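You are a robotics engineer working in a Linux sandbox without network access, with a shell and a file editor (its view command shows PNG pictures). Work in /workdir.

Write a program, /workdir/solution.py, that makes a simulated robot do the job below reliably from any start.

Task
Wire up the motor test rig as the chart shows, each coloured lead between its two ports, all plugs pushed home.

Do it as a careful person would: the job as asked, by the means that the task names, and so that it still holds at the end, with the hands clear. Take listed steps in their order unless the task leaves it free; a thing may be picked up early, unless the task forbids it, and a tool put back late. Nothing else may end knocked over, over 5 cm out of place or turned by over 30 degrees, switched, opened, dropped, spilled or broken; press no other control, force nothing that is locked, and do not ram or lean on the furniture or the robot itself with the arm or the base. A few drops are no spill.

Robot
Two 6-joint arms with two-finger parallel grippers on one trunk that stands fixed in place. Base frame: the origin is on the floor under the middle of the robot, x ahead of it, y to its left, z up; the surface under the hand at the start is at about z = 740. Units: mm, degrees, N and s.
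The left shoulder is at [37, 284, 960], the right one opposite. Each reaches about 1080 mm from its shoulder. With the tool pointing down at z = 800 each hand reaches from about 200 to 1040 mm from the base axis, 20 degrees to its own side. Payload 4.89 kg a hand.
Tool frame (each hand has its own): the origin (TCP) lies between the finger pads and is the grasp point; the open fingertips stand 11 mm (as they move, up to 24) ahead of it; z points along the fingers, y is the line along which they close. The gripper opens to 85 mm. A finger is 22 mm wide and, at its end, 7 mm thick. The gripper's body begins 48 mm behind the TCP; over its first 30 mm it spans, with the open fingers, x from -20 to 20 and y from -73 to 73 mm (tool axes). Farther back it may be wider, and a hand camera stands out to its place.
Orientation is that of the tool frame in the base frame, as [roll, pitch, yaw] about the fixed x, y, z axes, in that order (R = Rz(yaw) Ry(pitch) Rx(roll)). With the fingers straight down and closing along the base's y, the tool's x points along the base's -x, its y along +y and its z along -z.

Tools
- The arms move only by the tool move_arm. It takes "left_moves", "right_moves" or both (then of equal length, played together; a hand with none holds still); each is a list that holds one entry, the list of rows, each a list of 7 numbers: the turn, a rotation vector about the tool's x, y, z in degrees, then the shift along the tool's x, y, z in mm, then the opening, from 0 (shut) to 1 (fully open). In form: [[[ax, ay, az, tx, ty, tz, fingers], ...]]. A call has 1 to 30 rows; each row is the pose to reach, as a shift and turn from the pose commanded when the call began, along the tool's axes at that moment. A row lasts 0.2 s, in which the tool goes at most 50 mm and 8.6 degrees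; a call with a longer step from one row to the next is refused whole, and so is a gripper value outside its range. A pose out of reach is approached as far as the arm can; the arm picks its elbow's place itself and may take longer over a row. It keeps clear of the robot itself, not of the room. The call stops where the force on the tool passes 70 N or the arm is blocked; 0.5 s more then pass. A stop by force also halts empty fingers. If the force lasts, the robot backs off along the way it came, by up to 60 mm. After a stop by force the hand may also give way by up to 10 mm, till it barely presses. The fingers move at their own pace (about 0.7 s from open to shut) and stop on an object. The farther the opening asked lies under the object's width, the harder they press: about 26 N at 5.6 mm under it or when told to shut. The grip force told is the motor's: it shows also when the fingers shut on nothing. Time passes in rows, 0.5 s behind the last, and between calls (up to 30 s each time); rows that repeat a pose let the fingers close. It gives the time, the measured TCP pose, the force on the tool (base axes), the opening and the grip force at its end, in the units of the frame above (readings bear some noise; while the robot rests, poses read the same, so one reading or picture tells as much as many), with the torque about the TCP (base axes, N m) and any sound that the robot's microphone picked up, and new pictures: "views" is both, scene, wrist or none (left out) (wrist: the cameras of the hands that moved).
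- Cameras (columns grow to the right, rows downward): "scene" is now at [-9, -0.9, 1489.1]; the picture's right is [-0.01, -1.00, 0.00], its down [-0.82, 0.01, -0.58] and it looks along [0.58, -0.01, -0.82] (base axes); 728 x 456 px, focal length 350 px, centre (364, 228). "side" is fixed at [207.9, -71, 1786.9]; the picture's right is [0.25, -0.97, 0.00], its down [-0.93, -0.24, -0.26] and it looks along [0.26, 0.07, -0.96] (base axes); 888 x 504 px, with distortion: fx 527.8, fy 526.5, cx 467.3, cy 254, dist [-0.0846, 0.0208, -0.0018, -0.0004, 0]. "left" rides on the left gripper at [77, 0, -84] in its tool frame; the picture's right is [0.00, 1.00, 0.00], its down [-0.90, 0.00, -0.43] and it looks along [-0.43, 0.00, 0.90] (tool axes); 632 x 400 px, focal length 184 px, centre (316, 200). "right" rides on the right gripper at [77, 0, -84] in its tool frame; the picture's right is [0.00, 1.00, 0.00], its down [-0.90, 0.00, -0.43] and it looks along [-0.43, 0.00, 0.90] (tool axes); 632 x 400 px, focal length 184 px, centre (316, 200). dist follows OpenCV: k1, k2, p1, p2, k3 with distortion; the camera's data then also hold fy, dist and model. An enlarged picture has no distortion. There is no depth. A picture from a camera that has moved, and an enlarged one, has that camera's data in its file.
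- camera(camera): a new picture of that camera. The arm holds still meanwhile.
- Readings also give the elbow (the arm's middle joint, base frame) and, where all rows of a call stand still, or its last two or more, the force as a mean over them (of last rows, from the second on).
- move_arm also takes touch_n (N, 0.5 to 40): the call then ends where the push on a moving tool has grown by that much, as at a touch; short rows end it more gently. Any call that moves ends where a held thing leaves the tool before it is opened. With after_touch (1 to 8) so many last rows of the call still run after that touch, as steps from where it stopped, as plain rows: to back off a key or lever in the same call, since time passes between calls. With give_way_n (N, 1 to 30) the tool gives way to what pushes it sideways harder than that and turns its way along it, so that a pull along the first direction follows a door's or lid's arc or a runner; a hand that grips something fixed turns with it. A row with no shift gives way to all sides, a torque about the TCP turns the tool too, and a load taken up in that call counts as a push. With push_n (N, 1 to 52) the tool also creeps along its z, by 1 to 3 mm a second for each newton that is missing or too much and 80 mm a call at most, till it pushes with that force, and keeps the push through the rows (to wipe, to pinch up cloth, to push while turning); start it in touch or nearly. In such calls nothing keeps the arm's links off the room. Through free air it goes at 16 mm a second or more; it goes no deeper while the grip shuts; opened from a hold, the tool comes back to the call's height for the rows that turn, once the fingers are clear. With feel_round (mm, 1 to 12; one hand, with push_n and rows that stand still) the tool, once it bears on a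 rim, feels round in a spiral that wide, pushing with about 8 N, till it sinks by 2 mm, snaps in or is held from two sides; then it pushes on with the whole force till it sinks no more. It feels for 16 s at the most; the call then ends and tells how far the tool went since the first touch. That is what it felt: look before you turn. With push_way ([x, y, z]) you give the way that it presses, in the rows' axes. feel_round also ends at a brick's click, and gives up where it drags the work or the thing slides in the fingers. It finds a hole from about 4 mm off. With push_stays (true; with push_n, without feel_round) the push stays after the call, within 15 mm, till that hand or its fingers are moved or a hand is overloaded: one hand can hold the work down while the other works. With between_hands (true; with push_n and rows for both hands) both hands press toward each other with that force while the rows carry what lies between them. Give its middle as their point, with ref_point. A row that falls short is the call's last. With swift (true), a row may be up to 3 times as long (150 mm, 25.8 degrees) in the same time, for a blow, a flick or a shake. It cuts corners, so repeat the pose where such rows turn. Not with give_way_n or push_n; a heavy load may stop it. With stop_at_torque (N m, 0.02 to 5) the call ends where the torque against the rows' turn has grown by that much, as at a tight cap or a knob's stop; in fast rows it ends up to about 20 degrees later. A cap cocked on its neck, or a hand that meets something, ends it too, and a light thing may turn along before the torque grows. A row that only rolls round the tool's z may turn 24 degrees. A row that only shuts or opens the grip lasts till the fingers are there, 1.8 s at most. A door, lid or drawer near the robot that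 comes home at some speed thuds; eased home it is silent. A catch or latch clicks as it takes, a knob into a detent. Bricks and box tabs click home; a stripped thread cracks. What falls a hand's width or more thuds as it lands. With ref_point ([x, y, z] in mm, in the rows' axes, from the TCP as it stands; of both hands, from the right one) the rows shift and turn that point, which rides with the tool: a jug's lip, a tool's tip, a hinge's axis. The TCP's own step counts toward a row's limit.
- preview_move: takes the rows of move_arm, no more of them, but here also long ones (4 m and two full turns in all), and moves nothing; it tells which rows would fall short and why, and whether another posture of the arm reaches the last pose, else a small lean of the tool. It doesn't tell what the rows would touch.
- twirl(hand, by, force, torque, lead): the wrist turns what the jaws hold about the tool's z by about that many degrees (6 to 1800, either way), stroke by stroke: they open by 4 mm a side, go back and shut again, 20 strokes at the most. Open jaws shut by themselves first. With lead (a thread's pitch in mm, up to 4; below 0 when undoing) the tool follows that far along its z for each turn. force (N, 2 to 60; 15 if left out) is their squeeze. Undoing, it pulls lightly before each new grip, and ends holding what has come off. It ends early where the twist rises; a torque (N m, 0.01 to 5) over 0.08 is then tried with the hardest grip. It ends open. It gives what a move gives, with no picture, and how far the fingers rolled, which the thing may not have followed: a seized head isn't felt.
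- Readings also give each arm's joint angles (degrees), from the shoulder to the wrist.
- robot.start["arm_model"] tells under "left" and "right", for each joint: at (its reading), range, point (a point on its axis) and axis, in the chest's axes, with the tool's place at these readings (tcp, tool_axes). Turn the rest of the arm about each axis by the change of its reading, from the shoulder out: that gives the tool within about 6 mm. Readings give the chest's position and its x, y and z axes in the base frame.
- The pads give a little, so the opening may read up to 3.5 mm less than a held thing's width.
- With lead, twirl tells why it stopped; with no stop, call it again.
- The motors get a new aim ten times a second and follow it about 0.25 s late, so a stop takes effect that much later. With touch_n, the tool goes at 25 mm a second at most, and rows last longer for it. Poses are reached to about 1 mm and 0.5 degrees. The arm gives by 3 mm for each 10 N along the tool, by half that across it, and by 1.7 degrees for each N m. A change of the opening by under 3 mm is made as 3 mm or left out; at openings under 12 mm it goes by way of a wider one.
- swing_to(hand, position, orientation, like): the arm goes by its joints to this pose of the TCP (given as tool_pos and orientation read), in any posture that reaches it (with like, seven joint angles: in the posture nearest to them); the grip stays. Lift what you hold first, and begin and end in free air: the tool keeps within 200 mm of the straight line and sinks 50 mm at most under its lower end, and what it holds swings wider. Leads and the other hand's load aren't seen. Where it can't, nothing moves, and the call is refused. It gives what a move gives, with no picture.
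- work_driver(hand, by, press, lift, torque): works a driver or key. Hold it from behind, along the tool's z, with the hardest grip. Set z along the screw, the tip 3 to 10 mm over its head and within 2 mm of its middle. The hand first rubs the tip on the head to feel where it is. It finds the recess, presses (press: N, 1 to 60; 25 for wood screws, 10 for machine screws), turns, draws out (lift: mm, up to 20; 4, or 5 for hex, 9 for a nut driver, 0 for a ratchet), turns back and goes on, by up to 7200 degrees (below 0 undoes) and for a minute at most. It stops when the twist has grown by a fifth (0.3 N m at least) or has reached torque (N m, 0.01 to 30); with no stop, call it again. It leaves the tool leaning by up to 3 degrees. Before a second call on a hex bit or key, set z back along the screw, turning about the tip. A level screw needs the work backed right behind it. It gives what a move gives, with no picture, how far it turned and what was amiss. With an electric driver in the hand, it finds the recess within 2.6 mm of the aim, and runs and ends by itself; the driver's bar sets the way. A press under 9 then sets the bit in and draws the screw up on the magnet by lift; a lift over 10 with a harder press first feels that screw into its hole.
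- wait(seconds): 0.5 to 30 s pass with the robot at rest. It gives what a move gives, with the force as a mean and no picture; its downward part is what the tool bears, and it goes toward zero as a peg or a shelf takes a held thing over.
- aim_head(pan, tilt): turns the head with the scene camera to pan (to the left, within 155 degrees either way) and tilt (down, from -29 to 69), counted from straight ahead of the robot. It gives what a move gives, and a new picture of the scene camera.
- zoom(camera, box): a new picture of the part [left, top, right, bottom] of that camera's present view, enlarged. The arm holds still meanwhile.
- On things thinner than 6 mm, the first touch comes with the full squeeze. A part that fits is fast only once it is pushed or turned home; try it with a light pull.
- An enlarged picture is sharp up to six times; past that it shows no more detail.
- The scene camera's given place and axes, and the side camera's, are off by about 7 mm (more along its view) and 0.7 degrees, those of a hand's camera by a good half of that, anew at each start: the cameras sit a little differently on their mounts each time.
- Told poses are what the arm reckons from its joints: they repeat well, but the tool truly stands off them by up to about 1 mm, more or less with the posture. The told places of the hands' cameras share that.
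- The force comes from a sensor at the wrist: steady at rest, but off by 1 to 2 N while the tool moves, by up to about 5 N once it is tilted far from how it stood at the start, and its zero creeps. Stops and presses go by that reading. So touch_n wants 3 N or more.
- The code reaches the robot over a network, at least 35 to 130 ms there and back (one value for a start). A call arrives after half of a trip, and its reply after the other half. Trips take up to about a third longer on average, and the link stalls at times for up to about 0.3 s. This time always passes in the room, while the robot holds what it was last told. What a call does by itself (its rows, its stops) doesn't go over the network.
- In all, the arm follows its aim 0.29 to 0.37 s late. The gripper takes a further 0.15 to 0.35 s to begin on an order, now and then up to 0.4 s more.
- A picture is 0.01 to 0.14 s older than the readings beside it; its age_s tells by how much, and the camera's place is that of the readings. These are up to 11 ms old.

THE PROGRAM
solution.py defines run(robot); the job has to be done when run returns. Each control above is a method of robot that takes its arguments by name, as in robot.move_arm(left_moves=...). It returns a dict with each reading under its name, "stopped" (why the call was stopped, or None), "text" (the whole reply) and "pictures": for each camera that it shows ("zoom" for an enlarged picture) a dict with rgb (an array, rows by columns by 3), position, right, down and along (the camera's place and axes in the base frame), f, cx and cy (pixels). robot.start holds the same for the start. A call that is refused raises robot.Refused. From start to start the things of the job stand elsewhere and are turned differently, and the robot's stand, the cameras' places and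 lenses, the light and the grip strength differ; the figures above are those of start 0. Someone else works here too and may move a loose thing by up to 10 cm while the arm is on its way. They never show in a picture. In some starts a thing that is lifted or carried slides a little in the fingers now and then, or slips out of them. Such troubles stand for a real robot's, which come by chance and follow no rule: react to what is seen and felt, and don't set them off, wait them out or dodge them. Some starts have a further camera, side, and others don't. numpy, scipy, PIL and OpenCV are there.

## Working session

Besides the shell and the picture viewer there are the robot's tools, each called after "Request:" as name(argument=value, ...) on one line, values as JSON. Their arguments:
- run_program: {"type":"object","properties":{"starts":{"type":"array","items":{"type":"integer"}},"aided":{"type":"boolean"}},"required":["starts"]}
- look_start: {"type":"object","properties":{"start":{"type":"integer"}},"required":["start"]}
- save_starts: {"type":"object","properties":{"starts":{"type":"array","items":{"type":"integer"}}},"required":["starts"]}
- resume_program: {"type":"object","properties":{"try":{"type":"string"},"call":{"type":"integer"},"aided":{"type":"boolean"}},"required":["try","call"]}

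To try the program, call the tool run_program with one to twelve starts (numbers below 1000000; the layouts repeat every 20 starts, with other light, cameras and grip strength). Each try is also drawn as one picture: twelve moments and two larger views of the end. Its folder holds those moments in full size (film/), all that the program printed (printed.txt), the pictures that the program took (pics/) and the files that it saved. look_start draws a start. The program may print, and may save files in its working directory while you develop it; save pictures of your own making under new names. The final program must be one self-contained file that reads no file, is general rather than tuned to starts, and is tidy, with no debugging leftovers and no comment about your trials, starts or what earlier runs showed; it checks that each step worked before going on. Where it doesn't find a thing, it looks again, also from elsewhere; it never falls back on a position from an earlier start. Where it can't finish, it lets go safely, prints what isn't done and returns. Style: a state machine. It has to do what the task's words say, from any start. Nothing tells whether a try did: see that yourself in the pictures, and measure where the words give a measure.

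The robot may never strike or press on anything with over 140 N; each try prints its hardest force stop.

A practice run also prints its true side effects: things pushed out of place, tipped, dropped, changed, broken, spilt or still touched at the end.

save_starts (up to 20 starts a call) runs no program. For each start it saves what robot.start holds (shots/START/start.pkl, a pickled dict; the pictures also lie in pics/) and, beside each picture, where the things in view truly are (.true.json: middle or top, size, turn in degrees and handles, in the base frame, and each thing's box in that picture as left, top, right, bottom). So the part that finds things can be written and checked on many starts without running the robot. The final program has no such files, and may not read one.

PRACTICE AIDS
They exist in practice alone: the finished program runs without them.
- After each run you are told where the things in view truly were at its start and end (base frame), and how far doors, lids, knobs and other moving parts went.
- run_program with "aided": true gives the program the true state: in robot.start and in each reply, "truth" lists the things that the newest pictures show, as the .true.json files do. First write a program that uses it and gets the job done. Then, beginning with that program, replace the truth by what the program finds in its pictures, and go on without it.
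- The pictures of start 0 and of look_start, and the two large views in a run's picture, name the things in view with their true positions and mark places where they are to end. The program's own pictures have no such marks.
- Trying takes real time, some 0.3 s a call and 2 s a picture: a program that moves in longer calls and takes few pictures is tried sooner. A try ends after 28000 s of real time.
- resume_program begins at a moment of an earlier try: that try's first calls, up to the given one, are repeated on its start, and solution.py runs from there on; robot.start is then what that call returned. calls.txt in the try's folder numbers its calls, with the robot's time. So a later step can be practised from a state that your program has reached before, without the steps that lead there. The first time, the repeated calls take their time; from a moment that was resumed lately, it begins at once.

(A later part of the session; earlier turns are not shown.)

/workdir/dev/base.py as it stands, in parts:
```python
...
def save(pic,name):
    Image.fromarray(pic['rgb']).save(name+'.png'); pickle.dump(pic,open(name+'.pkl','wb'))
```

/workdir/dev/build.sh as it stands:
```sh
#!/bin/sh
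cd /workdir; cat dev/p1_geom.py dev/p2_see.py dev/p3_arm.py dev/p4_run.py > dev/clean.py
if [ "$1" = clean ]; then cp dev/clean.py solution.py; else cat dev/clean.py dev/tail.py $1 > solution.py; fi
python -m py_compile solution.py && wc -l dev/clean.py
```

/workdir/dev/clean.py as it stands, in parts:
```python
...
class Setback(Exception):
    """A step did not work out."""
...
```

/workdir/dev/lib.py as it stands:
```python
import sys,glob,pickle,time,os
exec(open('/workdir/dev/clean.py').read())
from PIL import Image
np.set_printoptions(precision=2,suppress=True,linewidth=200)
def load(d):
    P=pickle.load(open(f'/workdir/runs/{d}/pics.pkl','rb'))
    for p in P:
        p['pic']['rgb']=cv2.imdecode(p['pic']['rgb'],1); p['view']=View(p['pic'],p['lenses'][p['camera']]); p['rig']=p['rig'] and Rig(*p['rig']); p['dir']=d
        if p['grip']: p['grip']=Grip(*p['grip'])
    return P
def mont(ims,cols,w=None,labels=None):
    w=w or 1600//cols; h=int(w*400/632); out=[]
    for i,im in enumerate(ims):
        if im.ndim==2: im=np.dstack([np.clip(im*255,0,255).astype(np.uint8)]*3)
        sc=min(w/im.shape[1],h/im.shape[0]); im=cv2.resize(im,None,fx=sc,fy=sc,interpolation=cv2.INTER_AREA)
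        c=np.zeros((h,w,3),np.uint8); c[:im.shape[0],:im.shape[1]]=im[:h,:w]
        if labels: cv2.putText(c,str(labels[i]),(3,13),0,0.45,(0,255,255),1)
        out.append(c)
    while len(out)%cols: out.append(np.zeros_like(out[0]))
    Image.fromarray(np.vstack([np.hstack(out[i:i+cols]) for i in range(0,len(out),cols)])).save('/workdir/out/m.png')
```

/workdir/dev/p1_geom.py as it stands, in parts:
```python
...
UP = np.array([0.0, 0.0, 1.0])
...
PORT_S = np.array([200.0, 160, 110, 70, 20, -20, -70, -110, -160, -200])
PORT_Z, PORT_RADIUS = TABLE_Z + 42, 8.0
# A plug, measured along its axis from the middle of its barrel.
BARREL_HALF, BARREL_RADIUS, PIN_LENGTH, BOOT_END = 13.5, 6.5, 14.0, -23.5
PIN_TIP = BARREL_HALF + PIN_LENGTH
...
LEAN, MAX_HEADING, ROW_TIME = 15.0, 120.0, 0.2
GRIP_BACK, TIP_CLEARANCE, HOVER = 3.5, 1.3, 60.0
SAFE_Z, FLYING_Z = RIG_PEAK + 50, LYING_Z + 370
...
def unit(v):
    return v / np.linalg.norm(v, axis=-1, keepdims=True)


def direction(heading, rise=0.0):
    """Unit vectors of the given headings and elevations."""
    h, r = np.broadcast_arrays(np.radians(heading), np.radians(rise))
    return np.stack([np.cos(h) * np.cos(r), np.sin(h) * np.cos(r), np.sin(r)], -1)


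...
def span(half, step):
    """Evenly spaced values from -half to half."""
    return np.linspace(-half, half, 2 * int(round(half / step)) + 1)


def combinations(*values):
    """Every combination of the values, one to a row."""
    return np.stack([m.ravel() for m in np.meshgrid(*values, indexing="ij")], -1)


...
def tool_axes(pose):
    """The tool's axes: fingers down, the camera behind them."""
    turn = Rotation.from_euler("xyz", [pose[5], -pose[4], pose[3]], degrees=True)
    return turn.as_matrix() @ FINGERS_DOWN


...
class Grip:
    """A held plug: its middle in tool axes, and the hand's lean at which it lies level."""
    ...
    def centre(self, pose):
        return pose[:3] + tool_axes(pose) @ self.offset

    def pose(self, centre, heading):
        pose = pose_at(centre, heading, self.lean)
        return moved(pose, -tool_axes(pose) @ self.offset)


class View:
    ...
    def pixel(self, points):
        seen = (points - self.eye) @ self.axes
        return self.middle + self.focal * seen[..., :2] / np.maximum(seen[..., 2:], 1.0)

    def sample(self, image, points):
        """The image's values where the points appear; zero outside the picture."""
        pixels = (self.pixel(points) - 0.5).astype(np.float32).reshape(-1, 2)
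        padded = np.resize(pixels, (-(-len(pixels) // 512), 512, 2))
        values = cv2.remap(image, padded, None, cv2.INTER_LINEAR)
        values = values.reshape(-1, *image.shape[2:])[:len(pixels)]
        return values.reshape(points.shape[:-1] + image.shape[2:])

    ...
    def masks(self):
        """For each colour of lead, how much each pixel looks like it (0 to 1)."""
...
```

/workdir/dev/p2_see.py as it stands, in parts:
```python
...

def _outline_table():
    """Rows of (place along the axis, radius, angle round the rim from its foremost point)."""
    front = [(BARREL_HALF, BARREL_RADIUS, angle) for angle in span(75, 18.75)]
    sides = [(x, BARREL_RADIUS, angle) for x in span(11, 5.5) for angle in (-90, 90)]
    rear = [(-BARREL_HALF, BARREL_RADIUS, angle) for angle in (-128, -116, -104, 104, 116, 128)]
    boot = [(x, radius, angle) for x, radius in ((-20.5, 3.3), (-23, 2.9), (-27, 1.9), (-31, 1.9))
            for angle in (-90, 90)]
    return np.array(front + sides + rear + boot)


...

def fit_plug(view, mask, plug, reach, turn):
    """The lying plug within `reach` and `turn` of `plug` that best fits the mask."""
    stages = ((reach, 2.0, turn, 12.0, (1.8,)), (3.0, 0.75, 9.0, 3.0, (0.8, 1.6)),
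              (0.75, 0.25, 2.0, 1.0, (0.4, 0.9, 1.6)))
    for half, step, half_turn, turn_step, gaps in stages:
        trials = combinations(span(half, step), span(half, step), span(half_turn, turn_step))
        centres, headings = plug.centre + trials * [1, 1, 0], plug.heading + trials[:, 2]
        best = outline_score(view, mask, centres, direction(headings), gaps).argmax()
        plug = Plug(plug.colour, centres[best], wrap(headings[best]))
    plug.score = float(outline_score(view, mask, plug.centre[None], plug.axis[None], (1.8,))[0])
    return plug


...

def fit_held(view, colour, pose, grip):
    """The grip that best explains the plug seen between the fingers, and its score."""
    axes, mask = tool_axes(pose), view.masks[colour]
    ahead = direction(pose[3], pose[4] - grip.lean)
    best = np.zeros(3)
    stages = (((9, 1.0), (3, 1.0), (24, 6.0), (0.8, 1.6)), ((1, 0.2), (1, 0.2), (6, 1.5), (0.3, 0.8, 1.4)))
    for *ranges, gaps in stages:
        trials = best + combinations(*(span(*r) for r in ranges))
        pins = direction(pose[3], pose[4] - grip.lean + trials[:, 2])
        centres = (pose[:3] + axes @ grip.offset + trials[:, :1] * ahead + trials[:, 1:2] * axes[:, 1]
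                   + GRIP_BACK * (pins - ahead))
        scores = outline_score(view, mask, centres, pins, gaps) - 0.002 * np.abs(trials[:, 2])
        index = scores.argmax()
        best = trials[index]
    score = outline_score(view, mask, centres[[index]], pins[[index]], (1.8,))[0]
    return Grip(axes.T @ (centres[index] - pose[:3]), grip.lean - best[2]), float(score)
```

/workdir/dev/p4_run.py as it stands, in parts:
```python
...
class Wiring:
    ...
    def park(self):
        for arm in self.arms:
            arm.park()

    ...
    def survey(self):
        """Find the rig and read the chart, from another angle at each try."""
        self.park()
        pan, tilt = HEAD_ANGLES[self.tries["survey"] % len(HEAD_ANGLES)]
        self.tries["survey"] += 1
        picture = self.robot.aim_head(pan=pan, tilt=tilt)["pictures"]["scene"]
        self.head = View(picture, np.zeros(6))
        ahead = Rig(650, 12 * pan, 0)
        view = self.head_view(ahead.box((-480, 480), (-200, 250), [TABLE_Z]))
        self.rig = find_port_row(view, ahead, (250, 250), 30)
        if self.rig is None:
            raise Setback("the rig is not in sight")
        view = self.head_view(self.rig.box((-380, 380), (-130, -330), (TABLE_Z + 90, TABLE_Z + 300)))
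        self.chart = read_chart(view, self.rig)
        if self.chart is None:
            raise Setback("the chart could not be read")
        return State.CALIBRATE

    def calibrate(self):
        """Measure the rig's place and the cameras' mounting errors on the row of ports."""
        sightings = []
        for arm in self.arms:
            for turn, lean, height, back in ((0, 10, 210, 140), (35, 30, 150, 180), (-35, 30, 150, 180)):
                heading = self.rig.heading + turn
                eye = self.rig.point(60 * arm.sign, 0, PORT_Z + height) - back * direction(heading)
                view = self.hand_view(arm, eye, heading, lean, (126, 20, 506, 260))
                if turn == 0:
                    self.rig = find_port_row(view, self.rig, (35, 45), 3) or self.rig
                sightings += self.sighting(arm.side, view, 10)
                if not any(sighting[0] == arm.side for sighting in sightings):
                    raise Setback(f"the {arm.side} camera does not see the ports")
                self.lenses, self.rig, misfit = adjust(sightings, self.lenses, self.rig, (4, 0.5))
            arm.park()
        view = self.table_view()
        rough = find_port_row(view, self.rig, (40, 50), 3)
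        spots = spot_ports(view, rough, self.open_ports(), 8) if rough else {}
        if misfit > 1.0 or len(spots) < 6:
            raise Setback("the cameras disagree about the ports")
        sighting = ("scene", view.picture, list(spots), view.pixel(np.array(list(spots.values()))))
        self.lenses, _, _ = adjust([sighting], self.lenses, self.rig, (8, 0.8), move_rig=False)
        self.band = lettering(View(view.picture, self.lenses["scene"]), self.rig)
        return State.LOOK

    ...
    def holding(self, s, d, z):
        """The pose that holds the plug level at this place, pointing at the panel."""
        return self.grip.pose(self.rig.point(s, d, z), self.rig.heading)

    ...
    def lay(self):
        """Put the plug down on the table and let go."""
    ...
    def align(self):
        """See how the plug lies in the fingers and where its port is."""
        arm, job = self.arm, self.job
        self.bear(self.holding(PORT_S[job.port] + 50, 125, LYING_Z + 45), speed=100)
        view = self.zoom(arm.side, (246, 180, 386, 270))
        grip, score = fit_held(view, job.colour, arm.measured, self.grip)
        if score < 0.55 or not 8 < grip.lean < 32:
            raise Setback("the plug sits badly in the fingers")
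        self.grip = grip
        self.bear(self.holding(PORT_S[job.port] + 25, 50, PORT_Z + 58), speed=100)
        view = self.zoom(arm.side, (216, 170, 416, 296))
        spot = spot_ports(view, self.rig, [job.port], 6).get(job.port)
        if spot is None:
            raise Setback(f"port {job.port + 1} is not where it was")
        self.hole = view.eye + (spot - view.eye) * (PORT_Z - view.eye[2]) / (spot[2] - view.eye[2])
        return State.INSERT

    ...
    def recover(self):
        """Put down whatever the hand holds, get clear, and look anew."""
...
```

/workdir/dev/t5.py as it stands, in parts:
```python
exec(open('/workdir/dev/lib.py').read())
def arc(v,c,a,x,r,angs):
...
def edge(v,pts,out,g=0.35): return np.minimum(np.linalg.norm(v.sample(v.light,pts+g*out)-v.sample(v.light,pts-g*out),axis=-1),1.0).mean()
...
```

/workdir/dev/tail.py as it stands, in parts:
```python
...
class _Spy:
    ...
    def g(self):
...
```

```bash
cd /workdir && python - <<'E'
s=open('dev/p1_geom.py').read()
s=s.replace("BARREL_HALF, BARREL_RADIUS, PIN_LENGTH, BOOT_END = 13.5, 6.5, 14.0, -23.5","BARREL_HALF, BARREL_RADIUS, PIN_LENGTH, BOOT_END = 15.0, 6.5, 14.0, -25.0")
s=s.replace("GRIP_BACK, TIP_CLEARANCE, HOVER = 3.5, 1.3, 60.0","GRIP_BACK, TIP_CLEARANCE, HOVER = 2.5, 1.0, 60.0")
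open('dev/p1_geom.py','w').write(s)
s=open('dev/p2_see.py').read()
a=s.index('def _outline_table'); b=s.index('def fit_plug')
s=s[:a]+'''def rim(place, radius, angles):
    """Rows of (place along the axis, radius, angle round the rim from its foremost point)."""
    return combinations(np.atleast_1d(place), [radius], angles)


FRONT_RIM = rim(BARREL_HALF, BARREL_RADIUS, span(75, 18.75))
SHOULDERS = np.concatenate([rim(-BARREL_HALF, BARREL_RADIUS, span(70, 14)),
                            rim(-BARREL_HALF, 4.6, span(60, 20)), rim(BOOT_END, 3.0, span(60, 20))])
OUTLINE = np.concatenate([FRONT_RIM, rim(span(12, 6), BARREL_RADIUS, (-90, 90)),
                          rim(-BARREL_HALF, BARREL_RADIUS, (-128, -116, -104, 104, 116, 128)),
                          rim(-22, 3.5, (-90, 90)), rim(-24.5, 3.0, (-90, 90)), rim((-29, -33), 1.9, (-90, 90))])


def steps_across(view, image, edge, centres, axes, gaps):
    """The image just inside a plug's edge less the image just outside: [gap, point, plug]."""
    sight = unit(centres - view.eye)
    across = unit(np.cross(axes, sight))
    slant = np.sum(axes * sight, -1, keepdims=True)
    foremost = np.cross(axes, across) * np.where(slant < 0, -1, 1)
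    place, radius, angle = edge.T[:, :, None, None]
    cos, sin = np.cos(np.radians(angle)), np.sin(np.radians(angle))
    points = centres + place * axes + radius * (sin * across + cos * foremost)
    out = unit(cos * unit(axes - slant * sight) + (np.abs(slant) + 1e-3) * sin * across)
    return np.array([view.sample(image, points - gap * out) - view.sample(image, points + gap * out)
                     for gap in gaps])


def outline_score(view, mask, centres, axes, gaps):
    return steps_across(view, mask, OUTLINE, centres, axes, gaps).mean((0, 1))


'''+s[b:]
a=s.index('def fit_held')
s=s[:a]+'''def fit_held(view, colour, pose, grip):
    """The grip that best explains the plug seen between the fingers, and its score."""
    axes = tool_axes(pose)
    level = pose[4] - grip.lean
    best = np.zeros(3)
    for ranges, gaps in ((((9, 0.75), (2, 1.0), (24, 1.5)), (0.5, 1.0)),
                         (((1, 0.2), (1, 0.2), (2, 0.5)), (0.25, 0.5))):
        trials = best + combinations(*(span(*limits) for limits in ranges))
        along, aside, pitch = trials.T
        raised = BARREL_HALF * np.abs(np.sin(np.radians(pitch)))
        centres = (grip.centre(pose) + np.outer(along, direction(pose[3], level))
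                   + np.outer(aside, axes[:, 1]) + np.outer(raised, direction(pose[3], level + 90)))
        pins = direction(pose[3], level + pitch)
        front = steps_across(view, view.masks[colour], FRONT_RIM, centres, pins, gaps).mean((0, 1))
        rear = np.linalg.norm(steps_across(view, view.light, SHOULDERS, centres, pins, gaps), axis=-1)
        scores = (front + np.tanh(rear / 0.25).mean((0, 1))) / 2
        index = np.argmax(scores - 0.002 * np.abs(pitch))
        best = trials[index]
    return Grip(axes.T @ (centres[index] - pose[:3]), grip.lean - best[2]), float(scores[index])
'''
open('dev/p2_see.py','w').write(s)
s=open('dev/p4_run.py').read()
s=s.replace("((0, 10, 210, 140), (35, 30, 150, 180), (-35, 30, 150, 180))","((35, 30, 150, 180), (-35, 30, 150, 180), (0, 12, 205, 150))")
s=s.replace("if turn == 0:\n","if turn > 0:\n")
s=s.replace("self.holding(PORT_S[job.port] + 25, 50, PORT_Z + 58)","self.holding(PORT_S[job.port] + 30, 47, PORT_Z + 80)")
s=s.replace("(216, 170, 416, 296)","(216, 150, 416, 276)")
s=s.replace('''        if score < 0.55 or not 8 < grip.lean < 32:
            raise Setback("the plug sits badly in the fingers")
        self.grip = grip
''','''        if score > 0.45:
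            self.grip = grip
        if not 6 < self.grip.lean < 36:
            raise Setback("the plug sits badly in the fingers")
''')
s=s.replace('''        self.park()
        print("seated"''','''        if self.arm and self.arm.holds_plug:
            self.recover()
            self.lay()
        self.park()
        print("seated"''')
open('dev/p4_run.py','w').write(s)
E
dev/build.sh; cat > dev/t6.py <<'E'
exec(open('/workdir/dev/lib.py').read())
def circ(c,a,x,r):
    u=unit(np.cross(a,UP)); w=np.cross(u,a); t=np.radians(np.arange(0,360,15))[:,None]
    return c+x*a+r*(np.cos(t)*u+np.sin(t)*w)
def draw(v,c,a):
    im=np.clip(255*(v.rgb/255.)**0.7,0,255).astype(np.uint8)
    for x,r in ((15,6.5),(-15,6.5),(-25,3),(29,2)):
        for q in v.pixel(circ(c,a,x,r)): cv2.circle(im,(int(q[0]),int(q[1])),1,(255,0,255),-1)
    return im[60:360,236:396]
ims=[]
for d in sys.argv[1:]:
  for p in load(d):
    if p['state']=='align' and p['pic']['f']>700:
        t=time.time(); g,sc=fit_held(p['view'],p['colour'],p['pose'],p['grip']); print(d,p['n'],p['colour'],g.offset-p['grip'].offset,round(g.lean,1),round(sc,2),round(time.time()-t,2))
        im=draw(p['view'],g.centre(p['pose']),direction(p['pose'][3],p['pose'][4]-g.lean)).copy(); cv2.putText(im,f"{p['n']} {g.lean:.0f} {sc:.2f}",(2,12),0,0.45,(0,255,255),1); ims.append(im)
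while len(ims)%10: ims.append(ims[0]*0)
Image.fromarray(np.vstack([np.hstack(ims[i:i+10]) for i in range(0,len(ims),10)])).save('out/m.png')
E
python dev/t6.py 010_start3 010_start7; python dev/t_see.py 2>&1 | grep  "^   r(" | cut -c1-250 | head -6
```

```text
1002 dev/clean.py
010_start3 57 white [-0.53  0.2   0.14] 15.0 0.76 0.08
010_start3 77 white [-0.19  0.2   0.05] 15.0 0.79 0.06
010_start3 95 white [ 0.   0.4 -0. ] 15.0 0.82 0.06
010_start3 113 white [ 0.77  0.2  -1.56] 20.0 0.86 0.06
010_start3 133 white [-0.02  0.4  -1.62] 21.0 0.85 0.06
010_start3 153 white [-0.15  0.2  -2.12] 23.0 0.85 0.07
010_start3 173 white [ 1.16  0.01 -3.01] 25.0 0.85 0.07
010_start3 193 white [ 0.44  0.2  -2.81] 25.0 0.85 0.07
010_start7 46 white [ 0.39 -0.6  -0.1 ] 15.0 0.72 0.07
010_start7 64 white [-0.34 -1.    0.09] 15.0 0.7 0.06
010_start7 82 white [ 0.71 -1.2  -1.  ] 18.0 0.69 0.07
010_start7 100 white [ 1.08 -0.8  -1.78] 20.5 0.77 0.06
010_start7 118 white [ 1.1  -0.8  -2.46] 23.0 0.73 0.07
010_start7 136 white [ 1.23 -0.6  -2.76] 24.0 0.75 0.07
010_start7 154 white [ 0.77 -0.79 -2.9 ] 25.0 0.75 0.06
010_start7 172 white [ 0.77 -0.6  -2.9 ] 25.0 0.74 0.06
010_start7 190 white [ 0.97 -0.58 -2.96] 25.0 0.76 0.07
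   r(-1.4,0.7,0|0.96) r(-2.1,1.0,0|0.95) g(-2.8,0.7,-2|0.94) g(-3.2,1.2,-1|0.93) b(-2.2,0.5,0|0.95) b(-2.5,0.7,1|0.95) y(-3.6,1.3,0|0.89) y(-3.1,1.2,0|0.86) w(-0.7,0.6,0|0.92) w(-1.3,0.3,1|0.91) 0.6
   r(-2.3,0.6,-1|1.00) r(-2.3,0.7,0|0.96) g(-3.5,1.2,0|1.00) g(-3.1,0.5,-1|1.00) b(-2.8,0.3,-1|1.00) b(-3.1,0.6,0|1.00) y(-3.1,1.0,-1|1.00) y(-3.3,1.1,0|0.99) w(-2.2,-0.1,0|0.99) w(-2.1,1.4,1|0.90)
   r(-4.4,0.8,0|0.95) r(-4.6,0.9,0|0.95) g(-3.0,-0.1,0|0.95) g(-3.5,0.2,-1|0.94) b(-4.4,-0.2,1|0.95) b(-3.3,0.3,2|0.94) y(-4.0,0.4,0|0.88) y(-4.1,0.6,0|0.86) w(-2.4,0.3,-1|0.92) w(-2.1,0.5,0|0.91) 0.5
   r(-3.3,1.2,0|1.00) r(-3.7,1.1,0|1.00) g(-3.8,0.1,0|1.00) g(-4.8,0.6,0|1.00) b(-3.3,-0.4,0|1.00) b(-3.2,-0.1,0|1.00) y(-4.8,0.3,0|1.00) y(-4.6,0.4,0|1.00) w(-3.7,-0.5,-1|1.00) w(-3.7,0.3,0|0.98)
   r(-3.1,-0.1,1|0.97) r(-2.2,-0.3,0|0.97) g(-2.4,-0.9,-2|0.93) g(-2.9,-1.6,-2|0.92) b(-2.1,-0.6,0|0.97) b(-2.7,-0.6,1|0.96) y(-2.8,-0.1,-1|0.96) y(-2.9,-0.5,-1|0.95) w(-1.5,-0.3,-1|0.96) w(-1.1,-0.4,0|0.94) 0.6
   r(-2.1,-0.1,0|1.00) r(-2.4,-0.4,-1|0.99) g(-3.2,-1.1,-1|1.00) g(-2.8,-0.4,0|1.00) b(-2.5,-0.1,0|1.00) b(-3.3,-0.3,0|0.99) y(-3.2,0.1,0|1.00) y(-2.8,-0.4,-1|1.00) w(-1.5,-1.4,-1|1.00) w(-2.6,0.1,0|0.99)
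```

View /workdir/out/m.png

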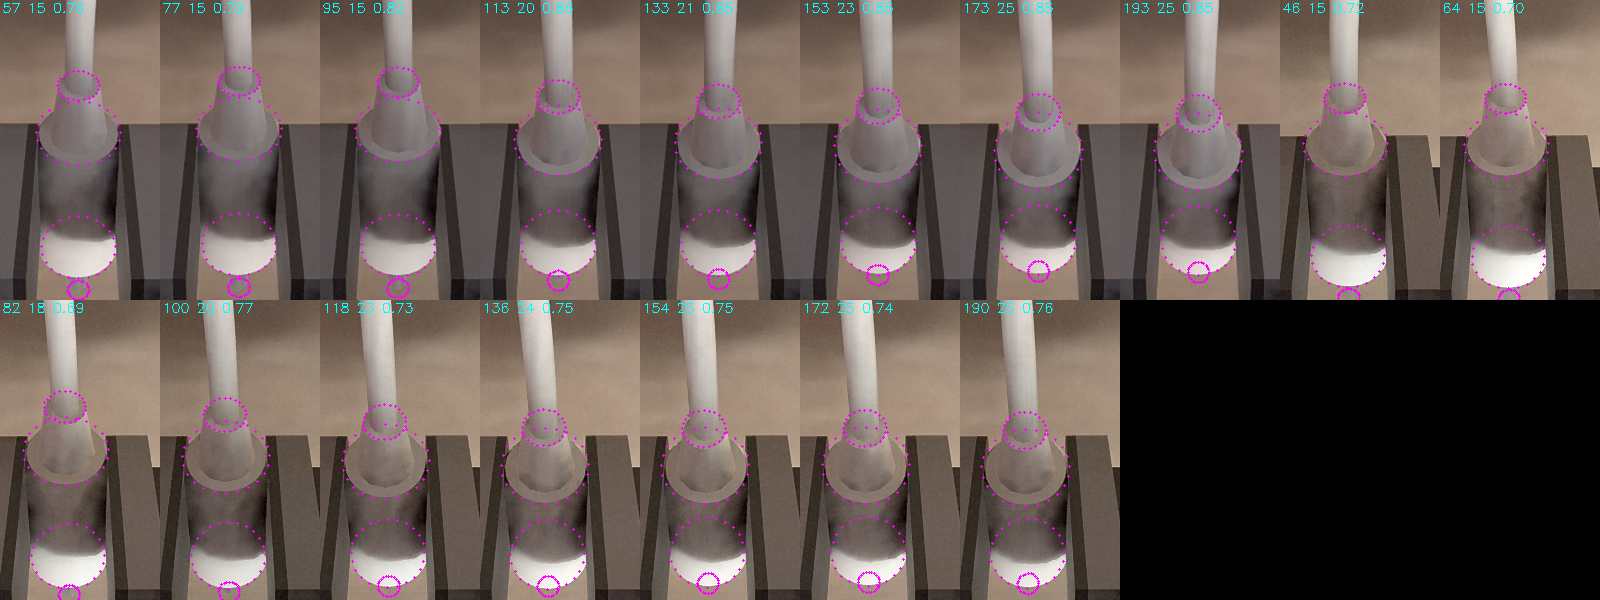

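Request:
run_program(starts=[0,3,7], aided=true)

```text
start 0: the program ran to its end; ended at 490 s after 272 calls; force stops 0; side effects: none; picture: runs/011_start0/film.png
truly, at the start (base frame, mm): yellow test lead middle [358.0, -163.0, 743.0]; yellow plug middle [447.0, -112.0, 747.0], turned -74.0 degrees; yellow plug middle [461.0, -160.0, 747.0], turned -74.0 degrees; red test lead middle [338.0, 154.0, 743.0]; red plug middle [425.0, 207.0, 747.0], turned -73.0 degrees; red plug middle [440.0, 159.0, 747.0], turned -73.0 degrees; green test lead middle [504.0, -318.0, 743.0]; green plug middle [593.0, -267.0, 747.0], turned -74.0 degrees; green plug middle [606.0, -315.0, 747.0], turned -74.0 degrees; blue test lead middle [409.0, 90.0, 743.0]; blue plug middle [507.0, 119.0, 747.0], turned -88.0 degrees; blue plug middle [509.0, 69.0, 747.0], turned -88.0 degrees; white test lead middle [378.0, -66.0, 743.0]; white plug middle [468.0, -19.0, 747.0], turned -77.0 degrees; white plug middle [480.0, -67.0, 747.0], turned -77.0 degrees; motor test rig middle [619.0, 2.0, 830.0], turned -92.0 degrees
truly, at the end (base frame, mm): yellow test lead middle [415.0, 412.0, 743.0]; yellow plug middle [531.0, 441.0, 747.0], turned -91.0 degrees; yellow plug middle [486.0, 333.0, 748.0], turned -110.0 degrees; red test lead middle [465.0, 95.0, 762.0]; red plug middle [559.0, 164.0, 782.0], turned -92.0 degrees; red plug middle [554.0, 24.0, 782.0], turned -92.0 degrees; green test lead middle [462.0, 3.0, 761.0]; green plug middle [556.0, 74.0, 782.0], turned -92.0 degrees; green plug middle [550.0, -66.0, 782.0], turned -92.0 degrees; blue test lead middle [459.0, -86.0, 762.0]; blue plug middle [553.0, -16.0, 782.0], turned -92.0 degrees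; blue plug middle [548.0, -156.0, 782.0], turned -92.0 degrees; white test lead middle [453.0, -150.0, 762.0]; white plug middle [549.0, -106.0, 782.0], turned -92.0 degrees; white plug middle [546.0, -196.0, 782.0], turned -92.0 degrees
GRASP: the right arm stopped short (None)
GRASP: the right arm stopped short (None)
INSERT: the right arm stopped short (None)
GRASP: the right arm stopped short (None)
INSERT: the green plug did not find its port
INSERT: the green plug did not find its port
GRASP: the left arm stopped short (None)
LOOK: the left arm stopped short (None)
GRASP: the left arm stopped short (None)
seated {9: 'white', 7: 'white', 8: 'blue', 5: 'blue', 6: 'green', 3: 'green', 4: 'red', 1: 'red'}

start 3: the program ran to its end; ended at 441 s after 241 calls; force stops 0; side effects: none; picture: runs/011_start3/film.png
truly, at the start (base frame, mm): yellow test lead middle [501.0, -223.0, 743.0]; yellow plug middle [583.0, -163.0, 747.0], turned -68.0 degrees; yellow plug middle [602.0, -209.0, 747.0], turned -68.0 degrees; red test lead middle [369.0, 107.0, 742.0]; red plug middle [472.0, 109.0, 747.0], turned -103.0 degrees; red plug middle [460.0, 60.0, 747.0], turned -103.0 degrees; green test lead middle [532.0, -317.0, 743.0]; green plug middle [633.0, -303.0, 747.0], turned -96.0 degrees; green plug middle [627.0, -353.0, 747.0], turned -96.0 degrees; blue test lead middle [494.0, 30.0, 743.0]; blue plug middle [586.0, 78.0, 747.0], turned -83.0 degrees; blue plug middle [593.0, 29.0, 747.0], turned -83.0 degrees; white test lead middle [478.0, -85.0, 743.0]; white plug middle [574.0, -48.0, 747.0], turned -83.0 degrees; white plug middle [580.0, -98.0, 747.0], turned -83.0 degrees; motor test rig middle [731.0, -56.0, 830.0], turned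 -81.0 degrees
truly, at the end (base frame, mm): yellow test lead middle [441.0, 247.0, 743.0]; yellow plug middle [545.0, 255.0, 747.0], turned -99.0 degrees; yellow plug middle [533.0, 238.0, 747.0], turned -76.0 degrees; red test lead middle [562.0, 4.0, 762.0]; red plug middle [640.0, 91.0, 782.0], turned -81.0 degrees; red plug middle [663.0, -47.0, 782.0], turned -81.0 degrees; green test lead middle [578.0, -86.0, 761.0]; green plug middle [655.0, 2.0, 782.0], turned -81.0 degrees; green plug middle [677.0, -136.0, 782.0], turned -81.0 degrees; blue test lead middle [592.0, -178.0, 762.0]; blue plug middle [669.0, -87.0, 782.0], turned -81.0 degrees; blue plug middle [691.0, -225.0, 782.0], turned -81.0 degrees; white test lead middle [597.0, -238.0, 762.0]; white plug middle [683.0, -175.0, 782.0], turned -81.0 degrees; white plug middle [698.0, -264.0, 782.0], turned -81.0 degrees
GRASP: the right arm stopped short (None)
INSERT: the right arm stopped short (None)
RECOVER: the right arm stopped short (None)
GRASP: the right arm stopped short (None)
LOOK: the right arm stopped short (None)
GRASP: the left arm stopped short (None)
GRASP: the left arm stopped short (None)
GRASP: the fingers came down on something
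GRASP: the fingers came down on something
seated {9: 'white', 7: 'white', 8: 'blue', 5: 'blue', 6: 'green', 3: 'green', 4: 'red', 1: 'red'}

start 7: the program ran to its end; ended at 399 s after 211 calls; force stops 0; side effects: none; picture: runs/011_start7/film.png
truly, at the start (base frame, mm): yellow test lead middle [520.0, -80.0, 743.0]; yellow plug middle [614.0, -40.0, 747.0], turned -81.0 degrees; yellow plug middle [622.0, -89.0, 747.0], turned -81.0 degrees; red test lead middle [546.0, 338.0, 743.0]; red plug middle [649.0, 332.0, 747.0], turned -107.0 degrees; red plug middle [634.0, 284.0, 747.0], turned -107.0 degrees; green test lead middle [571.0, -192.0, 743.0]; green plug middle [673.0, -188.0, 747.0], turned -102.0 degrees; green plug middle [663.0, -237.0, 747.0], turned -102.0 degrees; blue test lead middle [544.0, 189.0, 743.0]; blue plug middle [646.0, 199.0, 747.0], turned -99.0 degrees; blue plug middle [638.0, 150.0, 747.0], turned -99.0 degrees; white test lead middle [544.0, 29.0, 743.0]; white plug middle [637.0, 71.0, 747.0], turned -80.0 degrees; white plug middle [646.0, 22.0, 747.0], turned -80.0 degrees; motor test rig middle [781.0, 44.0, 830.0], turned -81.0 degrees
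truly, at the end (base frame, mm): yellow test lead middle [484.0, 466.0, 744.0]; yellow plug middle [583.0, 540.0, 747.0], turned -67.0 degrees; yellow plug middle [575.0, 401.0, 748.0], turned -99.0 degrees; red test lead middle [611.0, 105.0, 762.0]; red plug middle [690.0, 191.0, 782.0], turned -81.0 degrees; red plug middle [712.0, 53.0, 782.0], turned -81.0 degrees; green test lead middle [624.0, 16.0, 761.0]; green plug middle [705.0, 102.0, 782.0], turned -81.0 degrees; green plug middle [721.0, -36.0, 782.0], turned -82.0 degrees; blue test lead middle [641.0, -73.0, 762.0]; blue plug middle [719.0, 14.0, 782.0], turned -81.0 degrees; blue plug middle [741.0, -125.0, 782.0], turned -81.0 degrees; white test lead middle [647.0, -138.0, 762.0]; white plug middle [733.0, -75.0, 782.0], turned -81.0 degrees; white plug middle [747.0, -164.0, 782.0], turned -81.0 degrees
LOOK: the right arm stopped short (None)
LOOK: the right arm stopped short (None)
INSERT: the right arm stopped short (None)
LOOK: the left arm stopped short (None)
no snap
LOOK: the right arm stopped short (None)
GRASP: the left arm stopped short (None)
LOOK: the left arm stopped short (None)
INSERT: the left arm stopped short (None)
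PLAN: no yellow plug can be taken
seated {9: 'white', 7: 'white', 8: 'blue', 5: 'blue', 6: 'green', 3: 'green', 4: 'red', 1: 'red'}
```

```bash
cd /workdir && for s in 0 3 7; do echo == $s; grep -h -B1 -A2 "SETBACK the .* arm stopped" runs/011_start$s/log.txt | grep -v -E "^(--|RECOVER|LOOK)" | cut -c1-230; done | head -60
```

```text
== 0
  #57 t=104.3 r n=14  [-51.   95.5 825.4] F [-1.1, 0.1, 0.8] w 26.4 0.2  
SETBACK the right arm stopped short (None)
  #58 t=106.2 r n=4  [-51.1  95.4 825.3] F [-1.1, 0.4, 0.8] w 22.4 0.1  
  #82 t=148.7 r n=16  [ 62.3  61.4 826.5] F [-0.4, -0.1, -0.4] w 26.4 0.1  
SETBACK the right arm stopped short (None)
  #83 t=150.5 r n=4  [ 62.1  61.4 826.3] F [-0.1, -0.2, -0.1] w 22.4 0.1  
  #104 t=186.9 r n=4  [-161.6   16.1  862.3] F [-1.5, -1.3, -0.5] w 22.4 0.1  
SETBACK the right arm stopped short (None)
  #105 t=188.5 r n=4  [-161.4   16.1  862.3] F [-1.5, -0.6, -0.4] w 22.4 0.1  
  #132 t=233.7 r n=3  [-320.8  -49.5  789.7] F [-0.8, -0.5, 0.0] w 26.4 0.1  
SETBACK the right arm stopped short (None)
  #133 t=235.7 r n=4  [-320.8  -49.5  789.8] F [-1.3, -0.6, 0.0] w 22.4 0.0  
  #225 t=407.9 l n=12  [148.5 133.  825.8] F [-2.0, -0.1, 0.4] w 25.6 0.1  
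SETBACK the left arm stopped short (None)
  #226 t=409.4 l n=4  [148.9 133.  825. ] F [-1.7, -0.4, 0.2] w 21.7 0.1  
  #248 t=447.9 l n=14  [ 341.4  196.4 1174. ] F [-1.4, -0.4, -0.9] w 22.4 0.1  
SETBACK the left arm stopped short (None)
  #271 t=487.1 l n=11  [331.1  93.4 826.3] F [-0.5, 0.2, 0.4] w 26.4 0.1  
SETBACK the left arm stopped short (None)
  #272 t=490.1 l n=11  [ 338.7  199.2 1179.6] F [-1.0, -0.5, -0.7] w 26.4 0.0  
== 3
  #60 t=109.0 r n=3  [-30.7 115.1 787.4] F [-0.2, 0.4, 0.6] w 26.4 0.1  
SETBACK the right arm stopped short (None)
  #61 t=110.8 r n=4  [-30.7 115.2 787.3] F [0.3, 0.4, 0.2] w 22.4 0.0  
  #102 t=182.2 r n=4  [-159.3   14.9  855.5] F [-10.7, -2.2, -10.5] w 22.4 0.0  
SETBACK the right arm stopped short (None)
  #103 t=183.7 r n=4  [-159.2   15.2  857.2] F [-11.7, -1.8, -7.5] w 22.4 0.0  
  #104 t=185.3 r n=4  [-159.8   12.7  922. ] F [0.6, 0.3, -0.5] w 22.4 0.1  
SETBACK the right arm stopped short (None)
  #105 t=186.8 r n=4  [-159.8   12.7  922. ] F [0.6, 0.6, -0.7] w 22.4 0.0  
  #170 t=310.0 r n=16  [161.9 198.1 824.5] F [0.4, 0.2, 0.6] w 26.4 0.0  
SETBACK the right arm stopped short (None)
  #171 t=311.7 r n=4  [161.9 198.1 825.2] F [0.3, 0.6, 0.3] w 22.4 0.0  
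  #194 t=355.0 r n=15  [-238.   340.7 1173.4] F [-0.6, 0.8, 0.0] w 22.4 0.1  
SETBACK the right arm stopped short (None)
  #197 t=361.8 l n=19  [193.4 154.  824.4] F [0.2, 0.7, 0.3] w 26.4 0.1  
SETBACK the left arm stopped short (None)
  #198 t=363.5 l n=4  [193.5 154.  824.4] F [0.4, 0.6, 0.1] w 22.4 0.2  
  #222 t=408.9 l n=12  [317.9  97.2 824.6] F [-0.2, 1.6, -0.1] w 22.4 0.0  
SETBACK the left arm stopped short (None)
  #223 t=410.4 l n=4  [318.   97.2 824.6] F [0.0, 1.4, 0.1] w 22.4 0.1  
== 7
  #55 t=108.5 r n=15  [-325.8  403.6 1171.1] F [0.6, 0.7, 0.5] w 22.3 0.1  
SETBACK the right arm stopped short (None)
  #76 t=146.8 r n=16  [-325.4  404.2 1169. ] F [0.2, -0.4, 0.5] w 22.3 0.0  
SETBACK the right arm stopped short (None)
  #96 t=182.0 r n=4  [-159.7   16.   861.5] F [-2.4, -1.8, -1.2] w 22.3 0.1  
SETBACK the right arm stopped short (None)
  #97 t=183.7 r n=4  [-159.4   16.   862. ] F [-2.4, -2.0, -1.3] w 22.3 0.2  
  #119 t=225.8 l n=16  [ 368.4  290.5 1172.3] F [-0.4, 0.3, -0.3] w 22.3 0.1  
SETBACK the left arm stopped short (None)
  #141 t=271.1 r n=16  [-327.   409.  1173.6] F [1.0, 0.5, 1.1] w 22.3 0.1  
SETBACK the right arm stopped short (None)
  #164 t=314.5 l n=13  [266.   54.7 825.1] F [-0.6, 0.5, -0.9] w 26.3 0.0  
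SETBACK the left arm stopped short (None)
  #165 t=316.5 l n=4  [266.   54.7 825. ] F [-0.3, 0.4, -0.9] w 22.3 0.0  
  #187 t=357.9 l n=16  [ 367.8  287.5 1174. ] F [0.0, 0.8, -0.7] w 22.3 0.0  
SETBACK the left arm stopped short (None)
  #207 t=391.9 l n=4  [159.7  14.8 861. ] F [-2.9, 0.3, -3.6] w 22.3 0.1  
```

```bash
cd /workdir && for s in 0 3 7; do echo == $s; grep -h -E "rig \[|job|held |hole|push|SETB|feel" runs/011_start$s/log.txt | cut -c1-210 | sed 's/rig \[[^]]*\]//'; done | head -130
```

```text
== 0
    r(150,132,19|0.96) r(198,148,19|0.95) g(-270,-35,17|0.93) g(-317,-50,17|0.93) b(63,60,4|0.96) b(113,64,4|0.95) y(-168,101,18|0.88) y(-120,117,18|0.86) w(-26,96,15|0.92) w(-75,83,15|0.
   job yellow None [325. 100.] fly [-168.1  101.4  746.5]
    r(150,132,19|0.96) r(198,149,19|0.94) g(-269,-35,17|0.94) g(-317,-50,17|0.92) b(113,64,4|0.95) b(63,60,5|0.95) y(437,52,2|0.87) y(329,93,-21|0.78) w(-75,83,15|0.92) w(-26,96,15|0.92)
   job white 9 None  [-74.7  83.  746.5]
   held [-1.9  1.2 21.6] 15.0 score 0.81
   hole off [ 0.1 -0.7  0. ]
   push (9, 10) depth 7.6 
   push (21.0, 24) depth 14.3 snap
    r(150,132,19|0.96) r(198,148,19|0.95) g(-317,-50,17|0.94) g(-270,-35,17|0.93) b(63,60,4|0.96) b(113,64,4|0.95) y(437,52,2|0.88) y(329,93,-21|0.77) w(-45,99,57|0.90)
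   job white 7 None  [-44.6  98.7 746.5]
SETBACK the right arm stopped short (None)
    r(150,132,19|0.96) r(198,148,19|0.95) g(-317,-50,16|0.94) g(-270,-35,17|0.93) b(63,60,4|0.96) b(113,64,4|0.95) y(437,52,2|0.88) y(329,93,-21|0.78) w(-45,99,57|0.91)
   job white 7 None  [-44.6  98.7 746.5]
   held [-1.8  1.2 20.7] 13.5 score 0.76
   hole off [-0.1 -0.5  0. ]
   push (9, 10) depth 7.8 
   push (21.0, 24) depth 14.1 snap
    r(150,132,19|0.96) r(198,148,19|0.95) g(-270,-35,17|0.94) g(-317,-50,17|0.93) b(63,60,4|0.96) b(113,64,4|0.95) y(437,52,2|0.88) y(329,93,-21|0.78)
   job blue 8 None  [ 63.1  60.2 746.5]
SETBACK the right arm stopped short (None)
    r(150,132,19|0.96) r(198,148,19|0.95) g(-317,-50,16|0.93) g(-270,-35,17|0.93) b(63,60,4|0.96) b(113,64,4|0.95) y(437,52,2|0.88) y(329,93,-21|0.78)
   job blue 8 None  [ 63.1  60.2 746.5]
   held [-3.3  1.4 22. ] 15.5 score 0.88
   hole off [-0.1 -0.7  0. ]
   push (9, 10) depth 8.3 
   push (21.0, 24) depth 14.9 snap
SETBACK the right arm stopped short (None)
    r(150,132,19|0.96) r(198,148,19|0.95) g(-317,-50,17|0.94) g(-270,-35,17|0.93) b(18,117,69|0.91) y(437,52,2|0.87) y(329,93,-21|0.78)
   job blue 5 None  [ 18.2 117.2 746.5]
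   held [-2.1  1.2 21.4] 15.0 score 0.85
   hole off [-0.  -0.2  0. ]
   push (9, 10) depth 7.6 
   push (21.0, 24) depth 14.3 snap
    r(150,132,19|0.96) r(198,148,19|0.95) g(-270,-35,17|0.94) g(-317,-50,17|0.93) y(437,52,2|0.88) y(329,93,-21|0.78)
   job green 6 None fly [-317.4  -49.9  746.5]
SETBACK the right arm stopped short (None)
    r(150,132,19|0.95) r(198,148,19|0.94) g(-317,-50,17|0.94) g(-269,-35,17|0.93) y(437,52,2|0.87) y(329,93,-21|0.78)
   job green 6 None fly [-317.1  -49.9  746.5]
   held [ 0.9  1.  19. ] 9.5 score 0.81
   hole off [-0.  -0.2  0. ]
   push (9, 10) depth -1.7 
  #153 t=276.3 r n=3 {'push_n': 12, 'feel_round': 5} [-71.2  24.7 803.7] F [-0.4, 1.1, -0.5] w 13.7 26.5 stopped in row 3 (right hand): it sank and bears again, or is held from two sides; the commanded pose is 
   push (21.0, 24) depth 10.4 snap
    r(150,132,19|0.96) r(198,149,19|0.95) g(87,80,51|0.94) y(437,52,2|0.87) y(329,93,-21|0.78)
   job green 3 None  [ 87.3  79.9 746.5]
   held [-1.4  1.6 19.2] 25.0 score 0.74
   hole off [-0.  0.  0.]
   push (9, 10) depth 0.5 
  #174 t=317.6 l n=3 {'push_n': 12, 'feel_round': 5} [ 69.7  34.1 798.1] F [-2.7, -1.1, -1.6] w 13.7 25.7 stopped in row 3 (left hand): it sank and bears again, or is held from two sides; the commanded pose is 
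SETBACK the green plug did not find its port
    r(150,132,19|0.96) r(198,148,19|0.95) g(74,125,39|0.95) y(437,53,2|0.87) y(329,93,-21|0.79)
   job green 3 None  [ 73.7 125.1 746.5]
   held [ 2.3  1.  19.1] 9.0 score 0.74
   hole off [-0.1 -0.2  0. ]
   push (9, 10) depth -3.5 
  #197 t=358.6 l n=3 {'push_n': 12, 'feel_round': 5} [ 68.6  26.8 806. ] F [-2.6, 0.2, -1.2] w 13.7 26.2 stopped in row 3 (left hand): it sank and bears again, or is held from two sides; the commanded pose is n
SETBACK the green plug did not find its port
    r(150,132,19|0.96) r(198,148,19|0.95) g(70,122,33|0.97) y(437,52,2|0.87) y(329,93,-21|0.78)
   job green 3 None  [ 70.2 122.1 746.5]
   held [-1.7  1.  22.1] 15.5 score 0.74
   hole off [-0.  0.  0.]
   push (9, 10) depth 8.0 
   push (21.0, 24) depth 15.0 snap
    r(150,132,19|0.96) r(198,149,19|0.95) y(437,52,2|0.88) y(329,93,-21|0.78)
   job red 4 None  [150.3 132.5 746.5]
SETBACK the left arm stopped short (None)
    r(150,132,19|0.96) r(198,148,19|0.95) y(437,53,2|0.87) y(329,93,-21|0.78)
   job red 4 None  [150.2 132.4 746.5]
   held [-2.4  1.4 21. ] 16.0 score 0.81
   hole off [-0.1 -0.2  0. ]
   push (9, 10) depth 7.4 
   push (21.0, 24) depth 14.3 snap
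SETBACK the left arm stopped short (None)
    r(194,134,72|0.94) y(437,52,2|0.87) y(329,93,-21|0.78)
   job red 1 None  [193.9 133.5 746.5]
   held [-0.6  1.4 20.9] 15.5 score 0.80
   hole off [-0.1  0.7  0. ]
   push (9, 10) depth 8.1 
   push (21.0, 24) depth 14.9 snap
    y(437,52,2|0.87) y(329,93,-21|0.78)
   job yellow 2 None  [328.7  92.6 746.5]
SETBACK the left arm stopped short (None)
== 3
    r(159,197,-22|0.98) r(205,178,-22|0.96) g(-276,96,-16|0.98) g(-228,83,-16|0.97) b(106,71,-2|0.96) b(156,69,-2|0.95) y(-83,110,11|0.91) y(-132,100,12|0.87) w(32,100,-3|0.95) w(-17,103,
   job yellow None [325. 100.] fly [-131.7   99.6  746.5]
    r(159,197,-22|0.98) r(205,178,-22|0.96) g(-276,96,-16|0.97) g(-228,83,-16|0.97) b(106,71,-2|0.97) b(156,69,-2|0.95) y(336,83,-16|0.81) y(321,98,3|0.73) w(-18,103,-3|0.95) w(32,100,-3|
   job white 9 None  [-17.7 102.8 746.5]
   held [-2.9  0.4 22. ] 15.0 score 0.84
   hole off [ 0.2 -0.2  0. ]
   push (9, 10) depth 7.5 
   push (21.0, 24) depth 15.5 snap
    r(159,197,-22|0.98) r(205,178,-22|0.96) g(-276,96,-16|0.97) g(-228,83,-16|0.97) b(106,71,-2|0.96) b(156,69,-2|0.95) y(336,83,-16|0.80) y(321,98,3|0.74) w(-24,117,68|0.89)
   job white 7 None  [-23.6 116.8 746.5]
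SETBACK the right arm stopped short (None)
    r(158,197,-22|0.98) r(205,178,-22|0.96) g(-276,96,-16|0.97) g(-228,83,-16|0.97) b(105,71,-2|0.96) b(155,70,-2|0.95) y(336,83,-16|0.80) y(321,98,3|0.74) w(-24,117,68|0.89)
   job white 7 None  [-23.6 116.8 746.5]
   held [-4.   0.2 22.5] 15.0 score 0.75
   hole off [-0.  -0.2  0. ]
   push (9, 10) depth 8.2 
   push (21.0, 24) depth 15.7 snap
    r(159,197,-22|0.98) r(205,178,-22|0.96) g(-276,96,-16|0.97) g(-228,83,-16|0.97) b(106,71,-2|0.97) b(156,69,-2|0.95) y(336,83,-16|0.80) y(321,98,3|0.73)
   job blue 8 None  [105.6  71.2 746.5]
   held [ 2.3 -0.2 20. ] 16.5 score 0.79
   hole off [ 0.2 -0.2  0. ]
   push (9, 10) depth 8.2 
   push (21.0, 24) depth 15.0 snap
SETBACK the right arm stopped short (None)
SETBACK the right arm stopped short (None)
    r(158,197,-22|0.98) r(205,178,-22|0.97) g(-276,96,-16|0.98) g(-228,83,-16|0.97) b(16,140,73|0.85) y(336,83,-16|0.81) y(321,98,3|0.74)
   job blue 5 None  [ 15.9 140.4 746.5]
   held [-2.5 -0.  21.5] 15.5 score 0.87
   hole off [-0.3 -0.5  0. ]
   push (9, 10) depth 8.4 
   push (21.0, 24) depth 14.9 snap
    r(158,197,-22|0.98) r(205,178,-22|0.97) g(-276,96,-16|0.97) g(-228,83,-17|0.97) y(336,83,-16|0.81) y(321,98,3|0.75)
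   job green 6 None fly [-276.2   96.4  746.5]
   held [-5.2 -0.  22.8] 15.0 score 0.88
   hole off [-0.4 -1.   0. ]
   push (9, 10) depth 8.5 
   push (21.0, 24) depth 15.0 snap
    r(159,197,-22|0.98) r(205,178,-22|0.97) g(107,168,85|0.89) y(336,83,-16|0.80) y(321,98,3|0.73)
   job green 3 None  [106.9 167.7 746.5]
   held [-1.7  0.4 21.5] 15.0 score 0.79
   hole off [-0.2 -0.   0. ]
   push (9, 10) depth 7.6 
   push (21.0, 24) depth 14.7 snap
    r(159,197,-22|0.98) r(205,178,-22|0.96) y(336,83,-16|0.80) y(321,98,3|0.74)
   job red 4 None  [158.6 197.1 746.5]
SETBACK the right arm stopped short (None)
```

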